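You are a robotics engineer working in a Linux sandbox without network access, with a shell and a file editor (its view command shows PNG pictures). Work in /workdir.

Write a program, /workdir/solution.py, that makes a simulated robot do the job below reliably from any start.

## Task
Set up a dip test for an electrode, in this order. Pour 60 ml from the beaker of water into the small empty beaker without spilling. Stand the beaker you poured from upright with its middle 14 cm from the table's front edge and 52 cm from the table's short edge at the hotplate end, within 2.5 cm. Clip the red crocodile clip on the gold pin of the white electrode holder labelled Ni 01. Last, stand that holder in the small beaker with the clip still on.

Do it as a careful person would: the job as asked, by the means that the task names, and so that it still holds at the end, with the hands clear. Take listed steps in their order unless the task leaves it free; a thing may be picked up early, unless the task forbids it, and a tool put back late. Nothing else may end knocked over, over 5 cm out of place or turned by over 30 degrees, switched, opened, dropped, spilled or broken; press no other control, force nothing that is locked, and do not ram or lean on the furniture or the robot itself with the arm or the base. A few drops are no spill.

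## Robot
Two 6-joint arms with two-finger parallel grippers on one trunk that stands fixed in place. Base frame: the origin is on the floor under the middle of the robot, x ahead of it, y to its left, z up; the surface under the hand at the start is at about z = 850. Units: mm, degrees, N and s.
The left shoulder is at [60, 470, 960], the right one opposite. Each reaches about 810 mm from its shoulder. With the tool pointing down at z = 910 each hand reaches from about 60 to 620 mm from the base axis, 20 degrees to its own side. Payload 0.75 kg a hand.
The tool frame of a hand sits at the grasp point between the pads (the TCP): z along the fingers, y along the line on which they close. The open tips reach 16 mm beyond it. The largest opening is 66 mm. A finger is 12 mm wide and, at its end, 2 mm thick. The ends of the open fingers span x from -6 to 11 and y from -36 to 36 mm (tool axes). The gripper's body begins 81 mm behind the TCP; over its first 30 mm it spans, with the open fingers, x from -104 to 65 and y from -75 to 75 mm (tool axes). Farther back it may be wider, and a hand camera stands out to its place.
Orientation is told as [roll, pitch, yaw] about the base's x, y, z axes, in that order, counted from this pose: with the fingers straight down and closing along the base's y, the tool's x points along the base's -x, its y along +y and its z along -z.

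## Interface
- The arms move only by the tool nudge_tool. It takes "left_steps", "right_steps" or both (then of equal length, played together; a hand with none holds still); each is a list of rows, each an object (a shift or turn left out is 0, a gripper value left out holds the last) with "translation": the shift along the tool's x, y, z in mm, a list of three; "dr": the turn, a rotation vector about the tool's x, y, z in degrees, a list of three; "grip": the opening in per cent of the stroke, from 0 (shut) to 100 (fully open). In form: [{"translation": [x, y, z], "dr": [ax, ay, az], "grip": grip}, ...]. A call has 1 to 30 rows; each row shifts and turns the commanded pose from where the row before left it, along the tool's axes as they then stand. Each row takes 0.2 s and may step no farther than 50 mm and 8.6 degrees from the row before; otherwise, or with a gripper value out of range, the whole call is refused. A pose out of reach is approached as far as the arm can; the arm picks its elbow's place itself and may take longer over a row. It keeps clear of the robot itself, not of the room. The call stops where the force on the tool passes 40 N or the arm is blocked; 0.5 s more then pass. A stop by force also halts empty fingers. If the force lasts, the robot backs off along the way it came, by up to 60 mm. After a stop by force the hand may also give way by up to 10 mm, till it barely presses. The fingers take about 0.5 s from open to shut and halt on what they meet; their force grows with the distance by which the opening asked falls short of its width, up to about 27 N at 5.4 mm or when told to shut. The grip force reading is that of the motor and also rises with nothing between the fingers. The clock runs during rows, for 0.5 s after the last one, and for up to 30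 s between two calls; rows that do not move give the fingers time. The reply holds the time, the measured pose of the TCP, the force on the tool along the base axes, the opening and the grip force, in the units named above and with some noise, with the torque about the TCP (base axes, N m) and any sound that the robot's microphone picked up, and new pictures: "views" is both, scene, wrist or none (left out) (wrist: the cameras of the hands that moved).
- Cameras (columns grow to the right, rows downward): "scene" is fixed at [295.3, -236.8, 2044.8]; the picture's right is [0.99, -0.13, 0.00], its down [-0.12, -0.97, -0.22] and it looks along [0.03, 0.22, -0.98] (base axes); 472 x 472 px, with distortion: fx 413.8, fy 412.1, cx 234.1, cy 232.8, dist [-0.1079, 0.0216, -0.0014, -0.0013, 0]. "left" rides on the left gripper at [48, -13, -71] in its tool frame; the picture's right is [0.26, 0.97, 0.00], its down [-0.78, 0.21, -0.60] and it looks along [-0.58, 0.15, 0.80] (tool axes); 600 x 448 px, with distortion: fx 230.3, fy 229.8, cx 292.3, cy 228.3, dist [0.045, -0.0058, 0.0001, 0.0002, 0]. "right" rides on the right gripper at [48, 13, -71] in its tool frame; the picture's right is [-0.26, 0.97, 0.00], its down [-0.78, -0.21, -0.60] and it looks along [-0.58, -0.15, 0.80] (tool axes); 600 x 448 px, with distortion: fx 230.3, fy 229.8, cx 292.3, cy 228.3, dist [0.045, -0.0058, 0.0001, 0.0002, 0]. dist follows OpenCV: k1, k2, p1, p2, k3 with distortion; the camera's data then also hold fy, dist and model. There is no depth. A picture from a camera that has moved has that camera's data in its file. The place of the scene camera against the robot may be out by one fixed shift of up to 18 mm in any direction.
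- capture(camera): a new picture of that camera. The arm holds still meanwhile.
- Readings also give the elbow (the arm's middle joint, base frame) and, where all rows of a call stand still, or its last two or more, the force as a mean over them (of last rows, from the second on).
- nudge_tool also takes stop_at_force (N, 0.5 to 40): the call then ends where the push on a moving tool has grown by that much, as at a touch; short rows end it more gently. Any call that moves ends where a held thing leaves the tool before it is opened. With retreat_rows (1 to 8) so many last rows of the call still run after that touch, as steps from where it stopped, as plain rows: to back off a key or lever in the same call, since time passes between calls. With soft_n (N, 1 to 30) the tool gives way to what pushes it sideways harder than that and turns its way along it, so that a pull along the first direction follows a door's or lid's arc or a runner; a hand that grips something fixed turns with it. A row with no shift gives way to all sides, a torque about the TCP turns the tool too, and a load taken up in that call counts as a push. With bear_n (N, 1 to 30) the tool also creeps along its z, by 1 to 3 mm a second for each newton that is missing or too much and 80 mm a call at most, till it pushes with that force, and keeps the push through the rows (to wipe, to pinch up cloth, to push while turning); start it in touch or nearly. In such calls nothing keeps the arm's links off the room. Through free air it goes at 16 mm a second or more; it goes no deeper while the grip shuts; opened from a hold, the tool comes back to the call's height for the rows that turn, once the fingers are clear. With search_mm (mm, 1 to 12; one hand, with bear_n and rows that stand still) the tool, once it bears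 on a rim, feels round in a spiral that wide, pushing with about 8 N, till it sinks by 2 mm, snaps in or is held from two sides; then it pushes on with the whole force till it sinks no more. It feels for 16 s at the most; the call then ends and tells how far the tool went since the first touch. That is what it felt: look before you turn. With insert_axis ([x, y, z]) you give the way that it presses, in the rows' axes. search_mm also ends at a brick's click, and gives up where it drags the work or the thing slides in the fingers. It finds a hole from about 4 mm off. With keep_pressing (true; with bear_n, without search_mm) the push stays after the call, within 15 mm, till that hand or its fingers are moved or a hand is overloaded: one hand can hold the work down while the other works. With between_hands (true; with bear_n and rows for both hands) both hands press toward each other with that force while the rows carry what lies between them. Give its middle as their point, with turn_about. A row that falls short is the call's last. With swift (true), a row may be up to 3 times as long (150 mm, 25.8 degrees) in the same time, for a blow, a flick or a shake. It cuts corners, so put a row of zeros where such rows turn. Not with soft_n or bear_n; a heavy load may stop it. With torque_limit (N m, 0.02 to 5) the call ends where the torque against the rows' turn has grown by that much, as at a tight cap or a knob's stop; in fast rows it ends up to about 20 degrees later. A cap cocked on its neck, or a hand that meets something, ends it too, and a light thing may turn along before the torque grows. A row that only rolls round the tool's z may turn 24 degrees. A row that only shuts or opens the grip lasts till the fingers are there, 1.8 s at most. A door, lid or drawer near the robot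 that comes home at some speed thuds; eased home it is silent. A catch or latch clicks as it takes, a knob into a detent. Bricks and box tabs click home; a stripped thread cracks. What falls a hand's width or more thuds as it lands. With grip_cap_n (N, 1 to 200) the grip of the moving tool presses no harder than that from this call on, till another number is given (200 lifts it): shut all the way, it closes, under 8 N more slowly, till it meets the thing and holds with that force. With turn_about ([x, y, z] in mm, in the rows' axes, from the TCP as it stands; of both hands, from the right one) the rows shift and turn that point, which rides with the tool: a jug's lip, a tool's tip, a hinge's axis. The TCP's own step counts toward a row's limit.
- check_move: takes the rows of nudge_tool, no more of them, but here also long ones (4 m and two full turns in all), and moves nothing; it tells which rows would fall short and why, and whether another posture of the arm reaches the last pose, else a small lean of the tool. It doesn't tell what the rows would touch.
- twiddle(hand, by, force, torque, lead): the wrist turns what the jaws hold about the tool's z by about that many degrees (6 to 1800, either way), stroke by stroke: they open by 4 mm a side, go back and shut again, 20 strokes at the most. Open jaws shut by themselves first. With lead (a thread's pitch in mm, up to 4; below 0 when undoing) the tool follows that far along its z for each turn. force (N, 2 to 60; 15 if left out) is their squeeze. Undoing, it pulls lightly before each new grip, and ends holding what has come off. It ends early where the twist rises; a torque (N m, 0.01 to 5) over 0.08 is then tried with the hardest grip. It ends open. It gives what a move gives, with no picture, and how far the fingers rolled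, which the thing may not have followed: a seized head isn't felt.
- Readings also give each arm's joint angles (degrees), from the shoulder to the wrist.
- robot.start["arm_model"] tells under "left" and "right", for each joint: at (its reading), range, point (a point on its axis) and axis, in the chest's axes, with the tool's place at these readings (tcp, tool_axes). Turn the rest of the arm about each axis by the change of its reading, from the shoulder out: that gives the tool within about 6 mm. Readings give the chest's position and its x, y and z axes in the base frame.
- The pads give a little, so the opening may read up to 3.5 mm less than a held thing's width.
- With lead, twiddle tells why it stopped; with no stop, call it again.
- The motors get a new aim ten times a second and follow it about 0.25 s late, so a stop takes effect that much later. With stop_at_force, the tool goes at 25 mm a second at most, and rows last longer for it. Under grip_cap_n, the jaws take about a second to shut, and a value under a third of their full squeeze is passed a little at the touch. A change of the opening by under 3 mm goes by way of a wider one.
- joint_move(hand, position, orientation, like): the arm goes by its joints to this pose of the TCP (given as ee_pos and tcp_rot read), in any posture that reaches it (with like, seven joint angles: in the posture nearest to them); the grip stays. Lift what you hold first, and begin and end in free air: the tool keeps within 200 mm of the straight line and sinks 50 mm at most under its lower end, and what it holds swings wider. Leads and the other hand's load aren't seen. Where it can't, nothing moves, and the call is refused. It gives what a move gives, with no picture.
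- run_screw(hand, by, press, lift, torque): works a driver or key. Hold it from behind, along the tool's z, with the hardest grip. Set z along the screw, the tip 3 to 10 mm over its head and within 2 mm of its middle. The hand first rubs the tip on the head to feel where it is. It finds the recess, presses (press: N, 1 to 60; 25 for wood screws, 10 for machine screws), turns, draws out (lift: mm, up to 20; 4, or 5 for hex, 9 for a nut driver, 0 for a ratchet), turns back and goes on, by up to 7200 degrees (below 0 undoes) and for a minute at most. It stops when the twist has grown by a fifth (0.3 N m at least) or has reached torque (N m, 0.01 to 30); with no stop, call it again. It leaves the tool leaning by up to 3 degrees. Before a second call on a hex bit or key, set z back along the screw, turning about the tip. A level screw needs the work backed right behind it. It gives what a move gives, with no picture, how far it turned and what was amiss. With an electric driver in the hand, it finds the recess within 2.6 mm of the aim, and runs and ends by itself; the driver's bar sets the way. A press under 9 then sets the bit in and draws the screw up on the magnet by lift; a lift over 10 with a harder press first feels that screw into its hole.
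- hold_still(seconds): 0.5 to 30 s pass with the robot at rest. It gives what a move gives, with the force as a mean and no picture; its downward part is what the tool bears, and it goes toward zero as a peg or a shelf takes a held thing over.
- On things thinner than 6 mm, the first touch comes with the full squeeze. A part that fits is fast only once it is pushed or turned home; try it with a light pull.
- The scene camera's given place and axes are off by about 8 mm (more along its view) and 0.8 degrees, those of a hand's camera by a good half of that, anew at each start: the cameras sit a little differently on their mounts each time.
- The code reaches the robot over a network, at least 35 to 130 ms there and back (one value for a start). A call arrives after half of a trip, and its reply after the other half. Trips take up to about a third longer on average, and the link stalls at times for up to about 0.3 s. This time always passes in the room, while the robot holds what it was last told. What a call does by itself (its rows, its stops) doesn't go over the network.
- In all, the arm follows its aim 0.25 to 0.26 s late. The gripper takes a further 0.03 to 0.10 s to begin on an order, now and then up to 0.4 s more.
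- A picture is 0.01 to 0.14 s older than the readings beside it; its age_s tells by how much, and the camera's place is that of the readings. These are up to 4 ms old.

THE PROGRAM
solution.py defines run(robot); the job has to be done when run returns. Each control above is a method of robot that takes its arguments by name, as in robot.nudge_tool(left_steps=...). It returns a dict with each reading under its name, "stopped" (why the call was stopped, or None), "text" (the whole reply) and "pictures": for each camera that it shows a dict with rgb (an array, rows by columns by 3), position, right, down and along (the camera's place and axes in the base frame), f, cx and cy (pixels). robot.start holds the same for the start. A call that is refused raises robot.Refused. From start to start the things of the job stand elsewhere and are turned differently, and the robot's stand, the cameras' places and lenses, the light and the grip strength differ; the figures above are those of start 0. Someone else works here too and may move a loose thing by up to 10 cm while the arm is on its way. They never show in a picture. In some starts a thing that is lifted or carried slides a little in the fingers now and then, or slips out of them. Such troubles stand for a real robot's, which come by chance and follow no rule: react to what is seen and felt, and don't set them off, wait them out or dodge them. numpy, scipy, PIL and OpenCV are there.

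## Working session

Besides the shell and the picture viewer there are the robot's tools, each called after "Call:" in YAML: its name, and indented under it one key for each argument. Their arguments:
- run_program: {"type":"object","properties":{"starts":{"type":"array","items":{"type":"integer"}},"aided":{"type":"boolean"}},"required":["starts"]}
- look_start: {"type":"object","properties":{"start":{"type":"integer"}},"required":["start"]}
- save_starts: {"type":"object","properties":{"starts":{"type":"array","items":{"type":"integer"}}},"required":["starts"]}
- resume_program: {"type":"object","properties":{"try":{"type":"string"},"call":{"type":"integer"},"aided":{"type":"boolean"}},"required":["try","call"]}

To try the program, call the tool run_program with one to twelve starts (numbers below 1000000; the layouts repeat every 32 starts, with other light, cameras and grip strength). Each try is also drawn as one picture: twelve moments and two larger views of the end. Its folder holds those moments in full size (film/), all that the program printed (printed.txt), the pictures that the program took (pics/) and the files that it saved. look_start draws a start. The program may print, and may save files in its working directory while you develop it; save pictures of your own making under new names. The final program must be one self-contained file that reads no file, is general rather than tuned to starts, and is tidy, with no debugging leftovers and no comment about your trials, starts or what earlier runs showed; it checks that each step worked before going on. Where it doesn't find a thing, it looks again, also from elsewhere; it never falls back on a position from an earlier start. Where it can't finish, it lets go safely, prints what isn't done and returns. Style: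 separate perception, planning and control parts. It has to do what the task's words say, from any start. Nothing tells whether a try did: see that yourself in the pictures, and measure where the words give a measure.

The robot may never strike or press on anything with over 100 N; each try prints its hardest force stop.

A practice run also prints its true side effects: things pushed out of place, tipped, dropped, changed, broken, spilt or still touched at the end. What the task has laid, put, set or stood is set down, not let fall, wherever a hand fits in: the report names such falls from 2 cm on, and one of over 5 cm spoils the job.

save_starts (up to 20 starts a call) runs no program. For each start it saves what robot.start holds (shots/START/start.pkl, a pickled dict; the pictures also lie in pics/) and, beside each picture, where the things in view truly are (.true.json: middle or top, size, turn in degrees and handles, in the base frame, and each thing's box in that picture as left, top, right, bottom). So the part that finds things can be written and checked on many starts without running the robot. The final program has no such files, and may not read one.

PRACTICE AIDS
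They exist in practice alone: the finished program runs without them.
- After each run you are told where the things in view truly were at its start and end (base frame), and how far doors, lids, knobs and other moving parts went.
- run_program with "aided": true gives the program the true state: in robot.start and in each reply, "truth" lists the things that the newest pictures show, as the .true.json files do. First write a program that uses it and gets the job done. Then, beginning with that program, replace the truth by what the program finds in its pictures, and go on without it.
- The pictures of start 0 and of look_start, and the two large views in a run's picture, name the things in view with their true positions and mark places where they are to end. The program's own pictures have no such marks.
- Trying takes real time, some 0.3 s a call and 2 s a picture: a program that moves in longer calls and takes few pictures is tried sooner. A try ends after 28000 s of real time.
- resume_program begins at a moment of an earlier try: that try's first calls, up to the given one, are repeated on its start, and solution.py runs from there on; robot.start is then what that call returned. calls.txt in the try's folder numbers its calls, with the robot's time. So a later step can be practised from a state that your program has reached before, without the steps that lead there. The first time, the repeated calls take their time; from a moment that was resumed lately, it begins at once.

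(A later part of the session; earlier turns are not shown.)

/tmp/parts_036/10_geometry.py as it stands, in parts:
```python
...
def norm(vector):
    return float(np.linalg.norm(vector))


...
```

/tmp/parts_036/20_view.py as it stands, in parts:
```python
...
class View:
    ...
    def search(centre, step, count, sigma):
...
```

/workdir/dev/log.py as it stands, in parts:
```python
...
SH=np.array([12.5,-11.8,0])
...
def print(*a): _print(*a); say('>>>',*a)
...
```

Call:
run_program:
  starts: [208,212,213,214,215,216,217,218,219,220,221,222]
  aided: true

```text
start 208: the program ran to its end; ended at 442 s after 293 calls; force stops 0; side effects: none; picture: runs/036_start208/film.png
truly, at the start (base frame, mm): rinse beaker middle [496.0, 213.0, 892.0], turned 70.0 degrees; small beaker middle [477.0, 10.0, 886.0], turned -148.0 degrees; optical table front edge top [425.0, 80.0, 850.0], turned -90.0 degrees; red crocodile clip middle [571.0, -171.0, 855.0], turned 0.0 degrees; electrode holder middle [491.0, -90.0, 856.0], turned -90.0 degrees
truly, at the end (base frame, mm): rinse beaker middle [433.0, 179.0, 892.0], turned 14.0 degrees; small beaker middle [478.0, 10.0, 886.0], turned -148.0 degrees; optical table front edge top [425.0, 80.0, 850.0], turned -90.0 degrees; red crocodile clip middle [482.0, -37.0, 972.0], turned -174.0 degrees; electrode holder middle [479.0, -1.0, 907.0], turned -158.0 degrees; notebook middle [430.0, -645.0, 856.0], turned -94.0 degrees; red lead middle [616.0, -273.0, 865.0]; medium stir bar middle [634.0, -585.0, 858.0], turned -96.0 degrees; long stir bar middle [650.0, -585.0, 858.0], turned -88.0 degrees; glass dish middle [650.0, -585.0, 856.0], turned -90.0 degrees
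truly, parts that move: stirring speed knob turns from 0 (shut) to 280 (open) degrees: 0 at the start, 0 to 0 on the way, 0 at the end; heat knob turns from 0 (shut) to 280 (open) degrees: 0 at the start, 0 to 0 on the way, 0 at the end; potentiostat power button slides from 0 (shut) to 2 (open) mm: -0 at the start, -0 to -0 on the way, -0 at the end; potentiostat run button slides from 0 (shut) to 2 (open) mm: -0 at the start, -0 to -0 on the way, -0 at the end
Could not clip the red clip on the holder's pin: the clip doesn't take on the pin.
  !! 230 None snap ['heard: snap']
The dip test is set up.
calls 293 views 84

start 212: the program ran to its end; ended at 337 s after 201 calls; force stops 0; side effects: none; picture: runs/036_start212/film.png
truly, at the start (base frame, mm): rinse beaker middle [539.0, 224.0, 892.0], turned -148.0 degrees; small beaker middle [516.0, -26.0, 886.0], turned 172.0 degrees; optical table front edge top [425.0, 80.0, 850.0], turned -90.0 degrees; red crocodile clip middle [571.0, -171.0, 855.0], turned 0.0 degrees; electrode holder middle [491.0, -90.0, 856.0], turned -90.0 degrees
truly, at the end (base frame, mm): rinse beaker middle [436.0, 176.0, 892.0], turned -134.0 degrees; small beaker middle [516.0, -26.0, 886.0], turned 172.0 degrees; optical table front edge top [425.0, 80.0, 850.0], turned -90.0 degrees; red crocodile clip middle [506.0, -57.0, 983.0], turned 175.0 degrees; electrode holder middle [513.0, -38.0, 912.0], turned 155.0 degrees; notebook middle [430.0, -645.0, 856.0], turned -94.0 degrees; red lead middle [627.0, -264.0, 868.0]; medium stir bar middle [634.0, -585.0, 858.0], turned -96.0 degrees; long stir bar middle [650.0, -585.0, 858.0], turned -88.0 degrees; glass dish middle [650.0, -585.0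, 856.0], turned -90.0 degrees
truly, parts that move: stirring speed knob turns from 0 (shut) to 280 (open) degrees: 0 at the start, 0 to 0 on the way, 0 at the end; heat knob turns from 0 (shut) to 280 (open) degrees: 0 at the start, 0 to 0 on the way, 0 at the end; potentiostat power button slides from 0 (shut) to 2 (open) mm: -0 at the start, -0 to -0 on the way, -0 at the end
  !! 138 None snap ['heard: snap']
The dip test is set up.
calls 201 views 63

start 213: the program ran to its end; ended at 330 s after 205 calls; force stops 0; side effects: none; picture: runs/036_start213/film.png
truly, at the start (base frame, mm): rinse beaker middle [478.0, 225.0, 892.0], turned -107.0 degrees; small beaker middle [393.0, 36.0, 886.0], turned 75.0 degrees; optical table front edge top [375.0, 80.0, 850.0], turned -90.0 degrees; red crocodile clip middle [521.0, -171.0, 855.0], turned 0.0 degrees; electrode holder middle [441.0, -90.0, 856.0], turned -90.0 degrees
truly, at the end (base frame, mm): rinse beaker middle [387.0, 176.0, 892.0], turned -135.0 degrees; small beaker middle [393.0, 36.0, 886.0], turned 75.0 degrees; optical table front edge top [375.0, 80.0, 850.0], turned -90.0 degrees; red crocodile clip middle [390.0, -12.0, 971.0], turned -178.0 degrees; electrode holder middle [394.0, 25.0, 907.0], turned -157.0 degrees; notebook middle [380.0, -645.0, 856.0], turned -94.0 degrees; red lead middle [556.0, -264.0, 866.0]; long stir bar middle [600.0, -585.0, 858.0], turned -88.0 degrees; glass dish middle [600.0, -585.0, 856.0], turned -90.0 degrees; marker pen middle [545.0, -700.0, 859.0], turned -84.0 degrees
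truly, parts that move: heat knob turns from 0 (shut) to 280 (open) degrees: 0 at the start, 0 to 0 on the way, 0 at the end; stirring speed knob turns from 0 (shut) to 280 (open) degrees: 0 at the start, 0 to 0 on the way, 0 at the end; potentiostat power button slides from 0 (shut) to 2 (open) mm: -0 at the start, -0 to -0 on the way, -0 at the end; potentiostat run button slides from 0 (shut) to 2 (open) mm: -0 at the start, -0 to -0 on the way, -0 at the end
  !! 139 None snap ['heard: snap']
The dip test is set up.
calls 205 views 63

start 214: the program ran to its end; ended at 314 s after 201 calls; force stops 0; side effects: none; picture: runs/036_start214/film.png
truly, at the start (base frame, mm): rinse beaker middle [555.0, 143.0, 892.0], turned -106.0 degrees; small beaker middle [475.0, 20.0, 886.0], turned 80.0 degrees; optical table front edge top [425.0, 80.0, 850.0], turned -90.0 degrees; red crocodile clip middle [571.0, -171.0, 855.0], turned 0.0 degrees; electrode holder middle [491.0, -90.0, 856.0], turned -90.0 degrees
truly, at the end (base frame, mm): rinse beaker middle [435.0, 173.0, 892.0], turned -135.0 degrees; small beaker middle [475.0, 20.0, 886.0], turned 80.0 degrees; optical table front edge top [425.0, 80.0, 850.0], turned -90.0 degrees; red crocodile clip middle [475.0, -28.0, 971.0], turned -179.0 degrees; electrode holder middle [478.0, 9.0, 907.0], turned 163.0 degrees; notebook middle [430.0, -645.0, 856.0], turned -94.0 degrees; red lead middle [614.0, -271.0, 866.0]; long stir bar middle [650.0, -585.0, 858.0], turned -88.0 degrees; glass dish middle [650.0, -585.0, 856.0], turned -90.0 degrees
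truly, parts that move: stirring speed knob turns from 0 (shut) to 280 (open) degrees: 0 at the start, 0 to 0 on the way, 0 at the end; heat knob turns from 0 (shut) to 280 (open) degrees: 0 at the start, 0 to 0 on the way, 0 at the end
  !! 136 None snap ['heard: snap']
The dip test is set up.
calls 201 views 63

start 215: the program ran to its end; ended at 322 s after 199 calls; force stops 0; side effects: none; picture: runs/036_start215/film.png
truly, at the start (base frame, mm): rinse beaker middle [428.0, 68.0, 892.0], turned 173.0 degrees; small beaker middle [324.0, -25.0, 886.0], turned 141.0 degrees; optical table front edge top [375.0, 30.0, 850.0], turned -90.0 degrees; red crocodile clip middle [521.0, -221.0, 855.0], turned 0.0 degrees; electrode holder middle [441.0, -140.0, 856.0], turned -90.0 degrees
truly, at the end (base frame, mm): rinse beaker middle [384.0, 124.0, 892.0], turned -177.0 degrees; small beaker middle [324.0, -25.0, 886.0], turned 141.0 degrees; optical table front edge top [375.0, 30.0, 850.0], turned -90.0 degrees; red crocodile clip middle [327.0, -72.0, 972.0], turned -177.0 degrees; electrode holder middle [328.0, -35.0, 907.0], turned -155.0 degrees; red lead middle [540.0, -313.0, 866.0]; notebook middle [380.0, -695.0, 856.0], turned -94.0 degrees; medium stir bar middle [584.0, -635.0, 858.0], turned -96.0 degrees
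truly, parts that move: heat knob turns from 0 (shut) to 280 (open) degrees: 0 at the start, 0 to 0 on the way, 0 at the end; stirring speed knob turns from 0 (shut) to 280 (open) degrees: 0 at the start, 0 to 0 on the way, 0 at the end; potentiostat power button slides from 0 (shut) to 2 (open) mm: -0 at the start, -0 to -0 on the way, -0 at the end; potentiostat run button slides from 0 (shut) to 2 (open) mm: -0 at the start, -0 to -0 on the way, -0 at the end
  !! 137 None snap ['heard: snap']
The dip test is set up.
calls 199 views 63

start 216: the program ran to its end; ended at 392 s after 248 calls; force stops 0; side effects: none; picture: runs/036_start216/film.png
truly, at the start (base frame, mm): rinse beaker middle [490.0, 202.0, 892.0], turned 154.0 degrees; small beaker middle [382.0, 81.0, 886.0], turned -167.0 degrees; optical table front edge top [375.0, 80.0, 850.0], turned -90.0 degrees; red crocodile clip middle [521.0, -171.0, 855.0], turned 0.0 degrees; electrode holder middle [441.0, -90.0, 856.0], turned -90.0 degrees
truly, at the end (base frame, mm): rinse beaker middle [388.0, 174.0, 892.0], turned -136.0 degrees; small beaker middle [382.0, 81.0, 886.0], turned -167.0 degrees; optical table front edge top [375.0, 80.0, 850.0], turned -90.0 degrees; red crocodile clip middle [384.0, 33.0, 971.0], turned -176.0 degrees; electrode holder middle [385.0, 71.0, 907.0], turned -151.0 degrees; notebook middle [380.0, -645.0, 856.0], turned -94.0 degrees; red lead middle [555.0, -245.0, 866.0]; long stir bar middle [600.0, -585.0, 858.0], turned -88.0 degrees; glass dish middle [600.0, -585.0, 856.0], turned -90.0 degrees; marker pen middle [545.0, -700.0, 859.0], turned -84.0 degrees
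truly, parts that move: heat knob turns from 0 (shut) to 280 (open) degrees: 0 at the start, 0 to 0 on the way, 0 at the end; stirring speed knob turns from 0 (shut) to 280 (open) degrees: 0 at the start, 0 to 0 on the way, 0 at the end; potentiostat power button slides from 0 (shut) to 2 (open) mm: -0 at the start, -0 to -0 on the way, -0 at the end; potentiostat run button slides from 0 (shut) to 2 (open) mm: -0 at the start, -0 to -0 on the way, -0 at the end
  !! 185 None snap ['heard: snap']
The dip test is set up.
calls 248 views 73

start 217: the program ran to its end; ended at 342 s after 211 calls; force stops 0; side effects: none; picture: runs/036_start217/film.png
truly, at the start (base frame, mm): rinse beaker middle [492.0, 214.0, 892.0], turned -164.0 degrees; small beaker middle [473.0, 23.0, 886.0], turned -132.0 degrees; optical table front edge top [375.0, 80.0, 850.0], turned -90.0 degrees; red crocodile clip middle [521.0, -171.0, 855.0], turned 0.0 degrees; electrode holder middle [441.0, -90.0, 856.0], turned -90.0 degrees
truly, at the end (base frame, mm): rinse beaker middle [390.0, 175.0, 892.0], turned -134.0 degrees; small beaker middle [548.0, -2.0, 886.0], turned -133.0 degrees; optical table front edge top [375.0, 80.0, 850.0], turned -90.0 degrees; red crocodile clip middle [548.0, -49.0, 971.0], turned 175.0 degrees; electrode holder middle [549.0, -12.0, 907.0], turned -162.0 degrees; notebook middle [380.0, -645.0, 856.0], turned -94.0 degrees; red lead middle [604.0, -255.0, 865.0]; glass dish middle [600.0, -585.0, 856.0], turned -90.0 degrees; marker pen middle [545.0, -700.0, 859.0], turned -84.0 degrees
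truly, parts that move: heat knob turns from 0 (shut) to 280 (open) degrees: 0 at the start, 0 to 0 on the way, 0 at the end; stirring speed knob turns from 0 (shut) to 280 (open) degrees: 0 at the start, 0 to 0 on the way, 0 at the end; potentiostat power button slides from 0 (shut) to 2 (open) mm: -0 at the start, -0 to -0 on the way, -0 at the end; potentiostat run button slides from 0 (shut) to 2 (open) mm: -0 at the start, -0 to -0 on the way, -0 at the end
  !! 146 None snap ['heard: snap']
The dip test is set up.
calls 211 views 66

start 218: the program ran to its end; ended at 315 s after 199 calls; force stops 0; side effects: none; picture: runs/036_start218/film.png
truly, at the start (base frame, mm): rinse beaker middle [434.0, 195.0, 892.0], turned -148.0 degrees; small beaker middle [322.0, 131.0, 886.0], turned -59.0 degrees; optical table front edge top [375.0, 130.0, 850.0], turned -90.0 degrees; red crocodile clip middle [521.0, -121.0, 855.0], turned 0.0 degrees; electrode holder middle [441.0, -40.0, 856.0], turned -90.0 degrees
truly, at the end (base frame, mm): rinse beaker middle [385.0, 228.0, 892.0], turned -153.0 degrees; small beaker middle [322.0, 131.0, 886.0], turned -59.0 degrees; optical table front edge top [375.0, 130.0, 850.0], turned -90.0 degrees; red crocodile clip middle [324.0, 84.0, 971.0], turned -180.0 degrees; electrode holder middle [324.0, 120.0, 907.0], turned -179.0 degrees; notebook middle [380.0, -595.0, 856.0], turned -94.0 degrees; medium stir bar middle [584.0, -535.0, 858.0], turned -96.0 degrees; red lead middle [541.0, -190.0, 865.0]; long stir bar middle [600.0, -535.0, 858.0], turned -88.0 degrees; glass dish middle [600.0, -535.0, 856.0], turned -90.0 degrees; marker pen middle [545.0, -650.0, 859.0], turned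 -84.0 degrees
truly, parts that move: heat knob turns from 0 (shut) to 280 (open) degrees: 0 at the start, 0 to 0 on the way, 0 at the end; stirring speed knob turns from 0 (shut) to 280 (open) degrees: 0 at the start, 0 to 0 on the way, 0 at the end; potentiostat power button slides from 0 (shut) to 2 (open) mm: -0 at the start, -0 to -0 on the way, -0 at the end; potentiostat run button slides from 0 (shut) to 2 (open) mm: -0 at the start, -0 to -0 on the way, -0 at the end
  !! 139 None snap ['heard: snap']
The dip test is set up.
calls 199 views 63

start 219: the program ran to its end; ended at 353 s after 224 calls; force stops 0; side effects: none; picture: runs/036_start219/film.png
truly, at the start (base frame, mm): rinse beaker middle [447.0, 200.0, 892.0], turned 62.0 degrees; small beaker middle [409.0, 35.0, 886.0], turned -84.0 degrees; optical table front edge top [375.0, 30.0, 850.0], turned -90.0 degrees; red crocodile clip middle [521.0, -221.0, 855.0], turned 0.0 degrees; electrode holder middle [441.0, -140.0, 856.0], turned -90.0 degrees
truly, at the end (base frame, mm): rinse beaker middle [382.0, 126.0, 892.0], turned 45.0 degrees; small beaker middle [410.0, 35.0, 886.0], turned -84.0 degrees; optical table front edge top [375.0, 30.0, 850.0], turned -90.0 degrees; red crocodile clip middle [408.0, -13.0, 971.0], turned -179.0 degrees; electrode holder middle [411.0, 24.0, 907.0], turned 165.0 degrees; notebook middle [380.0, -695.0, 856.0], turned -94.0 degrees; red lead middle [563.0, -297.0, 866.0]; medium stir bar middle [584.0, -635.0, 858.0], turned -96.0 degrees; long stir bar middle [600.0, -635.0, 858.0], turned -88.0 degrees; glass dish middle [600.0, -635.0, 856.0], turned -90.0 degrees
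truly, parts that move: heat knob turns from 0 (shut) to 280 (open) degrees: 0 at the start, 0 to 0 on the way, 0 at the end; stirring speed knob turns from 0 (shut) to 280 (open) degrees: 0 at the start, 0 to 0 on the way, 0 at the end; potentiostat power button slides from 0 (shut) to 2 (open) mm: -0 at the start, -0 to -0 on the way, -0 at the end; potentiostat run button slides from 0 (shut) to 2 (open) mm: -0 at the start, -0 to -0 on the way, -0 at the end
  !! 162 None snap ['heard: snap']
The dip test is set up.
calls 224 views 69

start 220: the program ran to its end; ended at 317 s after 195 calls; force stops 0; side effects: none; picture: runs/036_start220/film.png
truly, at the start (base frame, mm): rinse beaker middle [506.0, 271.0, 892.0], turned -135.0 degrees; small beaker middle [463.0, 82.0, 886.0], turned -40.0 degrees; optical table front edge top [375.0, 130.0, 850.0], turned -90.0 degrees; red crocodile clip middle [521.0, -121.0, 855.0], turned 0.0 degrees; electrode holder middle [441.0, -40.0, 856.0], turned -90.0 degrees
truly, at the end (base frame, mm): rinse beaker middle [385.0, 227.0, 892.0], turned -134.0 degrees; small beaker middle [463.0, 82.0, 886.0], turned -39.0 degrees; optical table front edge top [375.0, 130.0, 850.0], turned -90.0 degrees; red crocodile clip middle [460.0, 33.0, 970.0], turned -164.0 degrees; electrode holder middle [464.0, 71.0, 907.0], turned -168.0 degrees; notebook middle [380.0, -595.0, 856.0], turned -94.0 degrees; medium stir bar middle [584.0, -535.0, 858.0], turned -96.0 degrees; long stir bar middle [600.0, -535.0, 858.0], turned -88.0 degrees; glass dish middle [600.0, -535.0, 856.0], turned -90.0 degrees; short stir bar middle [616.0, -535.0, 858.0], turned -80.0 degrees; marker pen middle [545.0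, -650.0, 859.0], turned -84.0 degrees; red lead middle [576.0, -174.0, 866.0]
truly, parts that move: heat knob turns from 0 (shut) to 280 (open) degrees: 0 at the start, 0 to 0 on the way, 0 at the end; stirring speed knob turns from 0 (shut) to 280 (open) degrees: 0 at the start, 0 to 0 on the way, 0 at the end; potentiostat power button slides from 0 (shut) to 2 (open) mm: -0 at the start, -0 to -0 on the way, -0 at the end; potentiostat run button slides from 0 (shut) to 2 (open) mm: -0 at the start, -0 to -0 on the way, -0 at the end
  !! 136 None snap ['heard: snap']
The dip test is set up.
calls 195 views 63

start 221: the program ran to its end; ended at 321 s after 206 calls; force stops 0; side effects: none; picture: runs/036_start221/film.png
truly, at the start (base frame, mm): rinse beaker middle [494.0, 177.0, 892.0], turned -49.0 degrees; small beaker middle [449.0, 68.0, 886.0], turned 153.0 degrees; optical table front edge top [375.0, 80.0, 850.0], turned -90.0 degrees; red crocodile clip middle [521.0, -171.0, 855.0], turned 0.0 degrees; electrode holder middle [441.0, -90.0, 856.0], turned -90.0 degrees
truly, at the end (base frame, mm): rinse beaker middle [390.0, 172.0, 892.0], turned -56.0 degrees; small beaker middle [485.0, 104.0, 886.0], turned 153.0 degrees; optical table front edge top [375.0, 80.0, 850.0], turned -90.0 degrees; red crocodile clip middle [474.0, 56.0, 970.0], turned -167.0 degrees; electrode holder middle [483.0, 94.0, 907.0], turned -147.0 degrees; notebook middle [380.0, -645.0, 856.0], turned -94.0 degrees; red lead middle [577.0, -224.0, 866.0]; medium stir bar middle [584.0, -585.0, 858.0], turned -96.0 degrees; long stir bar middle [600.0, -585.0, 858.0], turned -88.0 degrees; glass dish middle [600.0, -585.0, 856.0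], turned -90.0 degrees
truly, parts that move: heat knob turns from 0 (shut) to 280 (open) degrees: 0 at the start, 0 to 0 on the way, 0 at the end; stirring speed knob turns from 0 (shut) to 280 (open) degrees: 0 at the start, 0 to 0 on the way, 0 at the end; potentiostat power button slides from 0 (shut) to 2 (open) mm: -0 at the start, -0 to -0 on the way, -0 at the end; potentiostat run button slides from 0 (shut) to 2 (open) mm: -0 at the start, -0 to -0 on the way, -0 at the end
  !! 139 None snap ['heard: snap']
The dip test is set up.
calls 206 views 66

start 222: the program ran to its end; ended at 466 s after 295 calls; force stops 0; side effects: none; picture: runs/036_start222/film.png
truly, at the start (base frame, mm): rinse beaker middle [420.0, 230.0, 892.0], turned -105.0 degrees; small beaker middle [358.0, 25.0, 886.0], turned -140.0 degrees; optical table front edge top [375.0, 80.0, 850.0], turned -90.0 degrees; red crocodile clip middle [521.0, -171.0, 855.0], turned 0.0 degrees; electrode holder middle [441.0, -90.0, 856.0], turned -90.0 degrees
truly, at the end (base frame, mm): rinse beaker middle [385.0, 178.0, 892.0], turned -103.0 degrees; small beaker middle [387.0, -23.0, 886.0], turned -142.0 degrees; optical table front edge top [375.0, 80.0, 850.0], turned -90.0 degrees; red crocodile clip middle [383.0, -71.0, 971.0], turned 179.0 degrees; electrode holder middle [387.0, -34.0, 907.0], turned 165.0 degrees; red lead middle [557.0, -288.0, 865.0]; notebook middle [380.0, -645.0, 856.0], turned -94.0 degrees; medium stir bar middle [584.0, -585.0, 858.0], turned -96.0 degrees; long stir bar middle [600.0, -585.0, 858.0], turned -88.0 degrees; glass dish middle [600.0, -585.0, 856.0], turned -90.0 degrees; short stir bar middle [616.0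, -585.0, 858.0], turned -80.0 degrees; marker pen middle [545.0, -700.0, 859.0], turned -84.0 degrees
truly, parts that move: heat knob turns from 0 (shut) to 280 (open) degrees: 0 at the start, 0 to 0 on the way, 0 at the end; stirring speed knob turns from 0 (shut) to 280 (open) degrees: 0 at the start, 0 to 0 on the way, 0 at the end; potentiostat power button slides from 0 (shut) to 2 (open) mm: -0 at the start, -0 to -0 on the way, -0 at the end; potentiostat run button slides from 0 (shut) to 2 (open) mm: -0 at the start, -0 to -0 on the way, -0 at the end
Could not pour 60 ml into the small beaker: the small beaker isn't where it was.
  !! 237 None snap ['heard: snap']
The dip test is set up.
calls 295 views 93
```

```bash
cd /workdir; python dev/chk.py 036; grep -H "edges" runs/036*/log.txt | cut -c1-150; cat dev/chk.py
```

```text
036_start208 small ['64.8'] big ['87.2', '87.7'] aims 15 pin ['0.06', '0.06', '0.36', '0.29'] in ['0.20'] slid 0 [(230, 'snap')] [(49, 'left_mean force'), (49, 'right_mean force'), (50, 'left_mean force'), (50, 'right_mean force'), (81, 'left_mean force')]
036_start212 small ['61.6'] big ['88.6', '89.8'] aims 3 pin ['0.05', '0.40', '0.32'] in ['0.21'] slid 0 [(138, 'snap')] [(49, 'left_mean force'), (49, 'right_mean force'), (50, 'left_mean force'), (50, 'right_mean force'), (86, 'left_mean force')]
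036_start213 small ['61.0'] big ['90.5', '91.4'] aims 3 pin ['0.05', '0.36', '0.30'] in ['0.21'] slid 0 [(139, 'snap')] [(50, 'left_mean force'), (50, 'right_mean force'), (51, 'left_mean force'), (51, 'right_mean force'), (84, 'left_mean force')]
036_start214 small ['59.9'] big ['89.4', '90.0'] aims 3 pin ['0.06', '0.39', '0.28'] in ['0.20'] slid 0 [(136, 'snap')] [(47, 'left_mean force'), (47, 'right_mean force'), (48, 'left_mean force'), (48, 'right_mean force'), (79, 'left_mean force')]
036_start215 small ['61.4'] big ['88.8', '89.3'] aims 3 pin ['0.05', '0.36', '0.28'] in ['0.21'] slid 0 [(137, 'snap')] [(51, 'left_mean force'), (51, 'right_mean force'), (52, 'left_mean force'), (52, 'right_mean force'), (84, 'left_mean force')]
036_start216 small ['0.0', '60.5'] big ['89.9', '90.2'] aims 3 pin ['0.06', '0.34', '0.29'] in ['0.22'] slid 0 [(185, 'snap')] [(54, 'left_mean force'), (54, 'right_mean force'), (55, 'left_mean force'), (55, 'right_mean force'), (64, 'left_mean force')]
036_start217 small ['62.4'] big ['89.5', '89.6'] aims 3 pin ['0.05', '0.33', '0.26'] in ['0.22'] slid 0 [(146, 'snap')] [(56, 'left_mean force'), (56, 'right_mean force'), (57, 'left_mean force'), (57, 'right_mean force'), (91, 'left_mean force')]
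036_start218 small ['61.1'] big ['89.2', '88.2'] aims 3 pin ['0.07', '0.38', '0.28'] in ['0.21'] slid 0 [(139, 'snap')] [(51, 'left_mean force'), (51, 'right_mean force'), (52, 'left_mean force'), (52, 'right_mean force'), (81, 'left_mean force')]
036_start219 small ['61.3'] big ['91.5', '90.9'] aims 9 pin ['0.05', '0.36', '0.28'] in ['0.22'] slid 0 [(162, 'snap')] [(49, 'left_mean force'), (49, 'right_mean force'), (50, 'left_mean force'), (50, 'right_mean force'), (83, 'left_mean force')]
036_start220 small ['62.3'] big ['88.1', '88.8'] aims 3 pin ['0.07', '0.40', '0.34'] in ['0.20'] slid 1 [(136, 'snap')] [(50, 'left_mean force'), (50, 'right_mean force'), (51, 'left_mean force'), (51, 'right_mean force'), (83, 'left_mean force')]
036_start221 small ['60.7'] big ['87.2', '87.5'] aims 3 pin ['0.07', '0.39', '0.34'] in ['0.21'] slid 0 [(139, 'snap')] [(53, 'left_mean force'), (53, 'right_mean force'), (54, 'left_mean force'), (54, 'right_mean force'), (85, 'left_mean force')]
036_start222 small ['59.8', '60.3'] big ['90.4', '89.9'] aims 3 pin ['0.06', '0.04', '0.34', '0.29'] in ['0.21'] slid 0 [(237, 'snap')] [(55, 'left_mean force'), (55, 'right_mean force'), (56, 'left_mean force'), (56, 'right_mean force'), (87, 'left_mean force')]
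runs/036_start208/log.txt:[23] edges 278.0 687.0 SH [-12.5 -11.8   0. ] [-14.7 -12.3   0. ]
runs/036_start212/log.txt:[23] edges 278.0 687.0 SH [-12.5 -11.8   0. ] [-14.   -8.6   0. ]
runs/036_start213/log.txt:[23] edges 228.0 685.0 SH [-12.5 -11.8   0. ] [-10.9  -9.2   0. ]
runs/036_start214/log.txt:[23] edges 278.0 686.0 SH [-12.5 -11.8   0. ] [-11.2 -13.3   0. ]
runs/036_start215/log.txt:[23] edges 253.0 636.0 SH [ 12.5 -11.8   0. ] [10.  -7.5  0. ]
runs/036_start216/log.txt:[23] edges 228.0 686.0 SH [-12.5 -11.8   0. ] [-13.3 -13.4   0. ]
runs/036_start217/log.txt:[23] edges 228.0 687.0 SH [-12.5 -11.8   0. ] [-15.1 -10.5   0. ]
runs/036_start218/log.txt:[23] edges 253.0 762.0 SH [12.5 13.2  0. ] [13.4 11.5  0. ]
runs/036_start219/log.txt:[23] edges 253.0 662.0 SH [12.5 13.2  0. ] [10.9 13.8  0. ]
runs/036_start220/log.txt:[23] edges 228.0 761.0 SH [-12.5  13.2   0. ] [-11.8  13.    0. ]
runs/036_start221/log.txt:[23] edges 253.0 686.0 SH [ 12.5 -11.8   0. ] [ 13.2 -14.3   0. ]
runs/036_start222/log.txt:[23] edges 228.0 686.0 SH [-12.5 -11.8   0. ] [-13.4 -14.3   0. ]
import sys,re,glob,pickle
for f in sorted(sum([glob.glob('runs/%s*/log.txt'%p) for p in sys.argv[1:]],[])):
    L=open(f).read().split('\n'); R=pickle.load(open(f.replace('log.txt','rec.pkl'),'rb'))
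    usual=set(R[0][1])|{'stopped','text','taken','truth','heard','pictures'}
    odd=[(i,k) for i,(c,d) in enumerate(R) for k in d if k not in usual and 'allow a turn' not in k]
    heard=[(i,d['heard']) for i,(c,d) in enumerate(R) if d.get('heard')]
    print(f.split('/')[1],'small',[l.split()[5] for l in L if 'water small' in l][1:],'big',[l.split()[6] for l in L if 'water beaker of' in l][-2:],'aims',sum('aim clip' in l for l in L),'pin',[l.split()[5] for l in L if 'clip on pin' in l],'in',[l.split()[4] for l in L if 'in beaker' in l],'slid',sum('SLID' in l for l in L),heard,odd[:5])
```

```bash
cd /workdir && for r in 212 217 221 216 219; do echo == $r; grep -A3 "touched down" runs/036_start$r/log.txt | cut -c1-170; done; sed -n '/^class Calibration/,/^def /p' parts/*.py | head -130
```

```text
== 212
[85]   touched down: asked 45.3, foot at 0.8 [4.3, -1.0, -6.4]
[93]   refit attempt/stand/locate v33 holes 124 0.35 by [-0.3  1.1] err [1.1 0.1 0. ] tilt 0.0/0 az -134/-134.0
[95]   spout -132 lead 0.021
[97]   spout -134 lead 0.044
== 217
[90]   touched down: asked 46.3, foot at -0.8 [2.7, 1.9, -7.5]
[98]   refit attempt/stand/locate v36 holes 144 0.39 by [ 0.8 -0.4] err [0.6 0.4 0. ] tilt 0.0/0 az -133/-134.0
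[100]   spout -134 lead 0.058
[102]   spout -136 lead 0.076
== 221
[84]   touched down: asked 39.3, foot at 2.5 [-1.8, 1.2, -7.5]
[92]   refit attempt/stand/locate v36 holes 119 0.36 by [ 5.6 -3.7] err [ 0.7 -0.2  0. ] tilt 0.0/0 az -59/-56.0
[94]   spout -56 lead 0.072
[96]   spout -58 lead 0.066
== 216
[63]   touched down: asked 37.4, foot at 15.9 [0.0, 1.4, -4.7]
[73]   refit pour/locate_beakers/locate v21 holes 110 0.43 by [0.6 0. ] err [ 0.9  0.3 -0.5] tilt 0.0/0 az -166/-167.0
[75]   spout -168 lead 0.091
[77]   spout -166 lead 0.087
--
[128]   touched down: asked 40.0, foot at -0.2 [-3.6, -1.0, -3.9]
[136]   refit attempt/stand/locate v43 holes 101 0.37 by [0.2 1.3] err [0.4 0.4 0. ] tilt 0.0/0 az -134/-136.0
[138]   spout -136 lead 0.043
[140]   spout -136 lead 0.073
== 219
[82]   touched down: asked 41.2, foot at 2.8 [2.2, -5.9, -6.0]
[90]   refit attempt/stand/locate v33 holes 123 0.38 by [-1.5  0.3] err [-0.3  0.2  0. ] tilt 0.0/0 az 44/45.0
[92]   spout 44 lead 0.095
[94]   spout 42 lead 0.091
class Calibration:
    """How a hand truly lies for given readings: joint offsets, camera mount and table shift."""

    SPREAD = np.array([0.7, 0.5, 0.6, 2.2, 1.4, 2.6, 5, 5, 5, 0.3, 0.3, 0.3, 6, 6, 4])

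    def __init__(self, chain, mount):
        self.chain, self.nominal_mount = chain, mount
        self.values, self.expected, self.spread = np.zeros(15), np.zeros(15), self.SPREAD.copy()
        self.sightings = []
        self.base_shift, self.leftover = np.zeros(3), np.zeros(6)

    def mount(self, values=None):
        values = self.values if values is None else values
        return Pose(self.nominal_mount.pos + values[6:9], rotation(values[9:12]) @ self.nominal_mount.rot)

    def modelled(self, q, values):
        return self.chain.forward(q + values[:6]).shifted(values[12:])

    def tool(self, q):
        """The tool's true pose at these readings."""
        pose = self.modelled(q, self.values)
        return Pose(pose.pos + self.leftover[:3], rotation(self.leftover[3:]) @ pose.rot)

    def postures(self, pose):
        """The joint readings at which the tool truly has this pose."""
        plain = Pose(pose.pos - self.leftover[:3] - self.values[12:], rotation(-self.leftover[3:]) @ pose.rot)
        postures = [q - self.values[:6] for q in self.chain.inverse(plain)]
        return [q for q in postures if self.chain.room(q) > 1]

    def misfit(self, q, camera, values):
        seen, modelled = camera @ self.mount(values).inverse(), self.modelled(q, values)
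        return np.concatenate([seen.pos - modelled.pos, rotation_vector(seen.rot @ modelled.rot.T)])

    def begin(self, mount_shift, sightings):
        """Fit readings to camera poses that are each known only up to whole lattice steps.

        The TCP lies near where it is read, which settles the steps. Returns the settled poses."""
        self.values[6:9], self.spread[6:9] = mount_shift, 0.1
        offsets = np.array([self.misfit(q, camera, self.values)[:3] for q, camera in sightings])
        phase = np.angle(np.exp(2j * np.pi * offsets[:, :2] / HOLE_PITCH).sum(0))
        shift = np.append(phase * HOLE_PITCH / (2 * np.pi), 0.0)
        self.sightings = [(q, camera.shifted(whole_steps(shift - offset))) for (q, camera), offset in zip(sightings, offsets)]
        self.values[12:] = self.base_shift = shift
        self.expected = self.values.copy()
        self.refit()
        return [camera for _, camera in self.sightings]

    def add(self, q, camera, lasting=True):
        """Take in a true camera pose; with a load in the hand it only corrects the present posture."""
        if lasting:
            self.sightings = self.sightings[:8] + self.sightings[8:][-7:] + [(q, camera)]
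            self.refit()
        self.leftover = self.misfit(q, camera, self.values)

    def shift_table(self, shift):
        self.values[12:] += shift
        self.expected[12:] += shift
        self.base_shift = self.base_shift + shift
        self.sightings = [(q, camera.shifted(shift)) for q, camera in self.sightings]

    def refit(self):
        def residuals(values):
            misfits = np.array([self.misfit(q, camera, values) for q, camera in self.sightings])
            return np.concatenate([(misfits / [0.7, 0.7, 0.9, 0.15, 0.15, 0.15]).ravel(),
                                   (values - self.expected) / self.spread])

        self.values = least_squares(residuals, self.values, x_scale=self.spread, max_nfev=4).x

# =============================================================== perception

class View:
    """A picture with its lens and the camera's pose."""

    def __init__(self, picture):
        self.rgb = np.ascontiguousarray(picture["rgb"])
        axes = np.column_stack([picture["right"], picture["down"], picture["along"]])
        self.pose = Pose(np.array(picture["position"], float), Rotation.from_matrix(axes).as_matrix())
        self.focal = np.array([picture["f"], picture.get("fy", picture["f"])], float)
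        self.centre = np.array([picture["cx"], picture["cy"]], float)
        self.dist = np.array(picture.get("dist", np.zeros(5)), float)
        self.grey = cv2.cvtColor(self.rgb, cv2.COLOR_RGB2GRAY).astype(np.float32)
        self.free = np.ones(self.grey.shape, np.uint8)
        red, green, blue = np.moveaxis(self.rgb.astype(np.float32), 2, 0)
        self.channels = {"light": np.log(self.grey + 15), "red": (red - (green + blue) / 2) / (red + 40)}
        self.fields = {}
        self.holes = np.empty((0, 2))

    def pixels_of(self, local):
        """Pixels of points in the camera's own frame; far outside for those it can't see."""
        depth = np.maximum(local[..., 2], 1e-6)
        x, y = local[..., 0] / depth, local[..., 1] / depth
        unseen = x * x + y * y > 3.2
        r2 = np.minimum(x * x + y * y, 3.2)
        k1, k2, p1, p2, k3 = self.dist
        gain = 1 + r2 * (k1 + r2 * (k2 + r2 * k3))
        bent = np.stack([x * gain + 2 * p1 * x * y + p2 * (r2 + 2 * x * x),
                         y * gain + p1 * (r2 + 2 * y * y) + 2 * p2 * x * y], -1)
        return np.where(unseen[..., None], -1000.0, bent * self.focal + self.centre)

    def project(self, points):
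        return self.pixels_of(self.pose.local(points))

    def local_rays(self, pixels):
        lens = np.array([[self.focal[0], 0, self.centre[0]], [0, self.focal[1], self.centre[1]], [0, 0, 1]])
        flat = cv2.undistortPointsIter(np.asarray(pixels, float).reshape(-1, 1, 2), lens, self.dist,
                                       None, None, (cv2.TERM_CRITERIA_COUNT, 20, 0))[:, 0]
        return np.column_stack([flat, np.ones(len(flat))])

    def rays(self, pixels):
        return self.local_rays(pixels) @ self.pose.rot.T

    def on_level(self, pixels, height):
        """Where the rays through these pixels meet the level plane this high above the table."""
        rays = self.rays(pixels)
        reach = (TABLE_Z + height - self.pose.pos[2]) / np.minimum(rays[:, 2], -1e-3)
        return self.pose.pos + rays * reach[:, None]

    def sees(self, points):
        """Which points lie in the picture and clear of the camera's own fingers."""
        return pick(self.free, self.project(points), cv2.INTER_NEAREST, cv2.BORDER_CONSTANT) > 0

    def sample(self, image, points):
        return pick(image, self.project(points))

    def edges(self, channel, sigma):
        if (channel, sigma) not in self.fields:
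            self.fields[channel, sigma] = edge_field(self.channels[channel], sigma)
        return self.fields[channel, sigma]
```

```bash
cd /workdir && grep -h "touched down" runs/03[4-6]*/log.txt | awk '{print $8}' | sort -n | tr '\n' ' '; echo; sed -n 1,200p runs/036_start216/log.txt | grep -n "" | sed -n 14,34p | cut -c1-170; python - <<'EOF'
import pickle,numpy as np
R=pickle.load(open('/workdir/runs/036_start216/rec.pkl','rb'))
for i in range(52,68):
    c,d=R[i]; t=[x for x in d.get('truth') or [] if x['name']=='rinse beaker']
    print(i,c,d['t'],d['left_ee_pos'],d['left_tcp_rot'],d['left_wrist_force'],d['left_grip_width'],d['left_joint angles'],t and (t[0]['centre'],t[0]['tilt']))
EOF
```

```text
-2.5 -1.9 -1.6 -1.5 -1.5 -0.9 -0.8 -0.7 -0.5 -0.4 -0.3 -0.2 -0.1 -0.1 0.2 0.4 0.5 0.8 0.9 1.0 1.5 1.9 2.1 2.1 2.3 2.5 2.8 4.9 15.9 17.2 21.9 
14:[32]   refit pour/locate_beakers/locate v14 holes 219 0.31 by [-1.4 -1.3] err [-1.2 -1.5  0. ] tilt 0.0/0 az 0/154.0
15:[34]   spout 152 lead 0.113
16:[36]   spout 154 lead 0.100
17:[36]   water beaker of water v16 149.5 tilt 0
18:[36]   refit locate_beakers/locate/examine v16 holes 145 0.44 by [-0.3 -0.6] err [-0.3 -0.4  0. ] tilt 0.0/0 az 154/154.0
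19:[36] located left beaker of water 0.34 err [-0.   0.1  0. ] tilt 0.0/0 az 154/154.0 ml 149.5
20:[36] plan_pour 0.0s NONE
21:[36] plan_turn 2.5s [np.float64(-119.62564544788273)]
22:[41]   refit pick_up/check_small/small_stays v17 holes 88 0.43 by [0.2 0.8] err [ 0.6  1.1 -0.5] tilt 0.0/0 az -166/-167.0
23:[42]   refit shift/pick_up/offset_of v18 holes 43 0.27 by [ 0.8 -2.8] err [ 0.8 -2.7  0. ] tilt 0.0/0 az 154/154.0
24:[44]   refit shift/pick_up/offset_of v19 holes 24 0.23 by [ 0.9 -3.4] err [ 0.9 -3.2  0. ] tilt 0.0/0 az 154/154.0
25:[46]   refit shift/pick_up/offset_of v20 holes 24 0.24 by [ 0.9 -2.5] err [ 0.8 -2.4  0. ] tilt 0.0/0 az 154/154.0
26:[55] grasped beaker of water 59.7 [34.6 -1.2 18.2]
27:[63]   touched down: asked 37.4, foot at 15.9 [0.0, 1.4, -4.7]
28:[73]   refit pour/locate_beakers/locate v21 holes 110 0.43 by [0.6 0. ] err [ 0.9  0.3 -0.5] tilt 0.0/0 az -166/-167.0
29:[75]   spout -168 lead 0.091
30:[77]   spout -166 lead 0.087
31:[77]   water small beaker v23 0.0 tilt 0
32:[77]   refit locate_beakers/locate/examine v23 holes 167 0.40 by [ 0.6 -0.9] err [ 1.1 -0.5 -0.5] tilt 0.0/0 az -166/-167.0
33:[77] located left small beaker 0.34 err [ 0.5  0.3 -0.5] tilt 0.0/0 az -166/-167.0 ml 0.0
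34:[79]   refit pour/locate_beakers/locate v24 holes 227 0.36 by [-1.9 -0.1] err [-1.2 -2.   0. ] tilt 0.0/0 az -139/-139.0
52 nudge_tool 97.7 [489.5, 242.2, 900.6] [-7.6, -63.4, -75.5] [-1.3, 2.2, 4.4] 66.1 [6.9, 28.5, 0.0, 104.8, -102.0, -63.2, 56.3] ([490.0, 202.0, 892.0], 0)
53 nudge_tool 100.1 [492.1, 208.3, 902.1] [-6.8, -63.6, -76.3] [-12.9, 4.0, 4.2] 66.1 [11.4, 29.4, 0.0, 102.9, -99.6, -60.1, 57.7] ([490.0, 202.0, 892.0], 0)
54 nudge_tool 101.0 [493.1, 208.0, 902.1] [-7.2, -63.5, -75.8] [-12.1, 2.8, 4.3] 59.7 [11.5, 29.5, 0.0, 102.6, -99.8, -60.0, 58.3] ([492.0, 202.0, 892.0], 0)
55 nudge_tool 101.8 [493.2, 208.0, 902.1] [-7.2, -63.4, -75.8] [-11.5, 3.0, 2.9] 59.7 [11.5, 29.5, 0.0, 102.5, -99.8, -60.0, 58.3] ([492.0, 201.0, 892.0], 0)
56 nudge_tool 104.1 [493.0, 207.6, 918.1] [-8.5, -63.1, -74.8] [3.9, -0.6, -3.9] 59.4 [11.5, 27.7, 0.0, 101.7, -101.8, -60.8, 62.0] ([492.0, 202.0, 893.0], 0)
57 nudge_tool 104.9 [492.4, 208.1, 918.7] [-7.6, -63.2, -75.9] [16.4, -4.3, -4.2] 59.4 [11.5, 27.5, 0.0, 101.9, -101.8, -60.8, 61.5] ([491.0, 203.0, 893.0], 0)
58 nudge_tool 105.6 [491.5, 208.2, 922.2] [-7.7, -63.3, -75.6] [10.4, -3.2, -10.6] 59.4 [11.5, 27.0, 0.0, 102.1, -101.8, -60.8, 61.9] ([491.0, 203.0, 897.0], 0)
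59 nudge_tool 111.0 [491.0, 222.1, 912.9] [-8.2, -60.1, -6.1] [-8.8, 8.1, 2.5] 59.4 [37.4, 14.4, 0.0, 124.0, 49.5, -25.2, -30.8] ([488.0, 203.0, 898.0], 0)
60 nudge_tool 111.8 [489.8, 222.8, 908.5] [-8.9, -59.9, -5.0] [0.5, 1.8, 3.4] 59.4 [37.5, 14.9, 0.0, 124.3, 49.0, -25.7, -29.5] ([487.0, 204.0, 893.0], 0)
61 nudge_tool 112.7 [490.3, 222.3, 907.4] [-9.0, -60.0, -5.1] [-9.7, 6.3, 2.0] 59.4 [37.4, 15.2, 0.0, 124.2, 48.3, -25.8, -28.8] ([487.0, 203.0, 892.0], 0)
62 nudge_tool 113.4 [492.0, 222.8, 907.4] [-9.5, -60.9, -4.3] [2.2, -1.7, 7.7] 59.4 [37.4, 15.6, 0.0, 124.3, 46.8, -27.1, -27.2] ([489.0, 203.0, 892.0], 0)
63 nudge_tool 114.2 [491.8, 223.1, 907.5] [-9.1, -60.8, -4.4] [0.0, 1.4, -4.7] 59.4 [37.6, 15.6, 0.0, 124.2, 48.1, -27.1, -28.3] ([489.0, 204.0, 892.0], 0)
64 nudge_tool 115.1 [491.9, 222.7, 907.9] [-9.5, -60.8, -4.0] [1.0, -0.7, -3.4] 66.1 [37.6, 15.6, 0.0, 124.2, 48.0, -27.1, -28.0] ([489.0, 204.0, 892.0], 0)
65 nudge_tool 115.9 [492.2, 222.6, 907.9] [-9.5, -60.8, -4.0] [-0.1, -1.2, -2.6] 66.1 [37.6, 15.6, 0.0, 124.2, 48.0, -27.1, -28.0] ([489.0, 204.0, 892.0], 0)
66 nudge_tool 119.6 [441.6, 239.8, 909.4] [-10.2, -61.5, -2.8] [11.3, -7.4, -7.7] 66.1 [41.4, 9.1, 0.0, 135.2, 47.8, -32.8, -23.9] ([489.0, 204.0, 892.0], 0)
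67 nudge_tool 122.8 [385.8, 256.9, 943.1] [-11.1, -61.6, -2.0] [10.7, -7.5, -5.7] 66.1 [47.5, -4.9, 0.0, 144.3, 61.7, -33.1, -34.5] ([489.0, 204.0, 892.0], 0)
```

```bash
cd /workdir && cat > dev/t37.py <<'EOF'
import pickle,numpy as np,glob,re,sys
np.set_printoptions(precision=1,suppress=True,linewidth=170)
for f in sorted(sum([glob.glob('runs/%s*/log.txt'%p) for p in sys.argv[1:]],[])):
    L=open(f).read(); R=pickle.load(open(f.replace('log.txt','rec.pkl'),'rb'))
    m=re.search(r'edges (\S+) (\S+) SH \[\s*(\S+)\s+(\S+)',L); fr,sd,sx,sy=map(float,m.groups()); goal=np.array([fr+140-sx,sd-520-sy])
    n=int(re.findall(r'\[(\d+)\]   touched down',L)[-1]); out=[]
    for i in range(n-9,n+4):
        t=[x for x in R[i][1].get('truth') or [] if x['name']=='rinse beaker']
        if t:
            c=np.array(t[0]['centre']); 
            if np.linalg.norm(c[:2]-goal)<25: out.append('%d,%d,%d'%(*(c[:2]-goal).round(),c[2]-892))
    print(f.split('/')[1],goal,' '.join(out))
EOF
python dev/t37.py 034 036
```

```text
034_start109 [380.5 178.8] -4,-5,27 -4,-5,25 -6,-6,20 -4,-7,18 -6,-5,13 -6,-3,8 -6,-7,6 -6,-5,1 -4,-7,1 -4,-7,1 -4,-8,0 -4,-8,0 -4,-8,0
034_start127 [330.5 228.8] -2,-4,26 -2,-4,24 -2,-4,20 -2,-4,16 -2,-4,11 -2,-5,8 -2,-6,4 -2,-5,1 0,-7,1 0,-7,0 0,-7,0 0,-7,0 0,-8,0
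034_start138 [430.5 177.8] 0,0,19 0,0,17 0,1,12 0,0,9 2,0,4 2,0,0 2,-1,0 2,-1,0 2,-1,0 2,-1,0 2,-1,0 2,-1,0
034_start152 [380.5 177.8] 4,-2,21 2,-2,18 4,-2,14 2,-1,10 2,-1,6 4,-2,3 4,-2,0 4,-3,0 4,-3,0 6,-3,0 6,-3,0 6,-3,0
034_start164 [380.5 229.8] 2,-4,25 2,-4,22 2,-4,18 2,-4,14 2,-3,10 2,-4,5 2,-4,1 4,-4,0 4,-4,0 4,-4,0 4,-4,0 4,-4,0 4,-4,0
034_start171 [380.5 128.8] 2,0,22 0,1,19 2,0,16 2,0,12 2,0,6 2,0,3 2,0,0 4,-1,0 4,-2,0 4,-2,0 4,-2,0 4,-2,0
034_start177 [380.5 127.8] 0,-1,26 0,-1,24 0,-1,20 0,-2,15 0,-2,13 0,-1,8 0,-1,3 0,-1,1 0,-2,1 0,-2,1 2,-2,0 2,-2,0 2,-2,0
034_start180 [430.5 178.8] 2,0,26 2,-1,21 2,-1,17 2,-1,12 2,-1,9 2,-1,6 2,-1,2 2,-1,0 4,-2,0 4,-2,0 4,-2,0 4,-2,0 4,-2,0
034_start182 [430.5 177.8] 2,0,23 4,1,22 2,-1,17 2,-1,14 4,1,10 2,0,6 4,1,2 4,0,2 4,0,2 4,-2,0 4,-2,0 4,-2,0
034_start186 [380.5 227.8] 0,-3,21 0,-2,17 0,-3,14 0,-3,9 0,-2,5 2,-3,1 2,-3,0 2,-4,0 4,-4,0 4,-4,0 4,-4,0 4,-4,0
034_start189 [380.5 177.8] -22,-3,24 0,-2,22 2,-1,18 0,-2,14 0,-2,9 0,-2,5 0,-2,2 0,-1,0 2,-3,1 2,-3,1 2,-4,0 2,-4,0 2,-4,0
034_start190 [380.5 177.8] 0,-1,23 2,0,20 2,0,16 0,0,11 0,-1,6 0,0,3 0,-1,0 2,-2,0 2,-2,0 2,-2,0 2,-2,0 2,-2,0 2,-2,0
036_start208 [430.5 178.8] 2,0,26 0,0,23 0,0,20 0,-1,17 2,1,13 0,1,8 0,0,4 2,0,1 2,0,0 2,0,0 2,0,0 2,0,0 2,0,0
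036_start212 [430.5 178.8] 0,-3,26 4,-2,23 2,-2,18 2,-2,13 2,-2,10 2,-2,6 2,-2,2 4,-3,1 4,-3,0 4,-3,1 6,-3,0 6,-3,0 6,-3,0
036_start213 [380.5 176.8] 2,-1,24 0,0,19 2,-1,17 2,-1,14 2,-1,10 2,-1,7 2,-1,3 4,-2,0 4,-2,0 4,-2,0 6,-2,0 6,-2,0 6,-1,0
036_start214 [430.5 177.8] 2,-3,26 2,-3,23 2,-6,21 2,-4,16 2,-4,12 2,-3,6 2,-3,3 2,-4,1 4,-5,1 4,-5,1 4,-5,0 4,-5,0 4,-5,0
036_start215 [380.5 127.8] 2,-1,27 0,-2,23 2,-1,19 2,-1,15 2,-1,11 2,-1,7 2,-1,3 2,-2,1 2,-3,0 2,-3,1 4,-4,0 4,-4,0 4,-4,0
036_start216 [380.5 177.8] 4,-2,24 6,0,18 4,0,15 6,-1,11 4,-1,7 4,-1,3 6,-2,1 6,-3,0 8,-4,0 8,-4,0 8,-4,0 8,-4,0 8,-4,0
036_start217 [380.5 178.8] 6,-2,26 6,-2,22 6,-2,19 6,-2,14 6,-2,10 6,-2,6 8,-2,2 8,-3,1 8,-4,1 8,-4,0 10,-4,0 10,-4,0 10,-4,0
036_start218 [380.5 228.8] 2,-1,24 2,1,18 2,1,14 2,0,10 2,1,6 2,1,1 4,0,0 4,-1,0 4,-1,0 4,-1,0 4,-1,0 4,-1,0
036_start219 [380.5 128.8] 0,-1,23 2,-2,22 2,-1,18 0,-1,12 0,-3,10 0,-2,5 0,-1,1 0,-2,0 0,-3,0 2,-3,0 2,-3,0 2,-3,0
036_start220 [380.5 227.8] 0,-1,25 2,-1,21 2,-1,17 2,-1,14 0,-1,11 2,-1,7 2,-1,4 2,-1,1 4,-1,1 4,-1,1 4,-1,0 4,-1,0 4,-1,0
036_start221 [380.5 177.8] 2,-2,22 2,-2,19 4,-2,16 2,-1,11 4,-1,6 2,-1,3 4,-2,2 4,-3,2 4,-3,2 10,-6,0 10,-6,0 10,-6,0
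036_start222 [380.5 177.8] 2,1,26 4,2,25 2,1,21 2,2,15 4,2,12 4,1,9 4,1,4 4,1,1 4,0,0 4,0,0 4,0,0 4,0,0 4,0,0
```

```bash
cd /workdir && cat > dev/t38.py <<'EOF'
import pickle,numpy as np,glob,re,sys
np.set_printoptions(precision=0,suppress=True,linewidth=170)
n=0
for f in sorted(glob.glob('runs/*/rec.pkl')):
    try: R=pickle.load(open(f,'rb'))
    except Exception as e: continue
    if not R[0][1].get('truth'): continue
    n+=1; last={}; edge=None
    for i,(c,d) in enumerate(R):
        for t in d.get('truth') or []:
            if t['name']=='optical table front edge': edge=np.array(t['top'][:2])
            if 'centre' not in t or (t['name']=='electrode holder' and t['centre'][0]>700): continue
            p=np.array(t['centre']); k=t['name']
            if k in last and k!='red lead':
                q,j=last[k]
                hands=min(np.linalg.norm(np.array(dd[s+'_ee_pos'])-x) for s in ('left','right') for dd in (d,R[j][1]) for x in (p,q))
                if np.linalg.norm(p-q)>20 and abs(p[2]-q[2])<3 and hands>70:
                    g=None if edge is None else edge+[0,100]
                    print(f.split('/')[1],k,'call',j,i,'t %.0f'%d['t'],q[:2],'->',p[:2],'by',(p-q)[:2],'%.0f'%np.linalg.norm(p-q),'hand %.0f'%hands,'to goal %.0f->%.0f'%(np.linalg.norm(q[:2]-g),np.linalg.norm(p[:2]-g)))
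            last[k]=p,i
print(n)
EOF
python dev/t38.py
```

```text
Traceback (most recent call last):
  File "/workdir/dev/t38.py", line 7, in <module>
    if not R[0][1].get('truth'): continue
           ~~~~^^^
KeyError: 1
```

```bash
cd /workdir && sed -i "s/    if not R\[0\]\[1\].get('truth'): continue/    if not isinstance(R[0],tuple) or not R[0][1].get('truth'): continue/" dev/t38.py && python dev/t38.py
```

```text
Traceback (most recent call last):
  File "/workdir/dev/t38.py", line 16, in <module>
    hands=min(np.linalg.norm(np.array(dd[s+'_ee_pos'])-x) for s in ('left','right') for dd in (d,R[j][1]) for x in (p,q))
  File "/workdir/dev/t38.py", line 16, in <genexpr>
    hands=min(np.linalg.norm(np.array(dd[s+'_ee_pos'])-x) for s in ('left','right') for dd in (d,R[j][1]) for x in (p,q))
                                      ~~^^^^^^^^^^^^^
KeyError: 'left_ee_pos'
```

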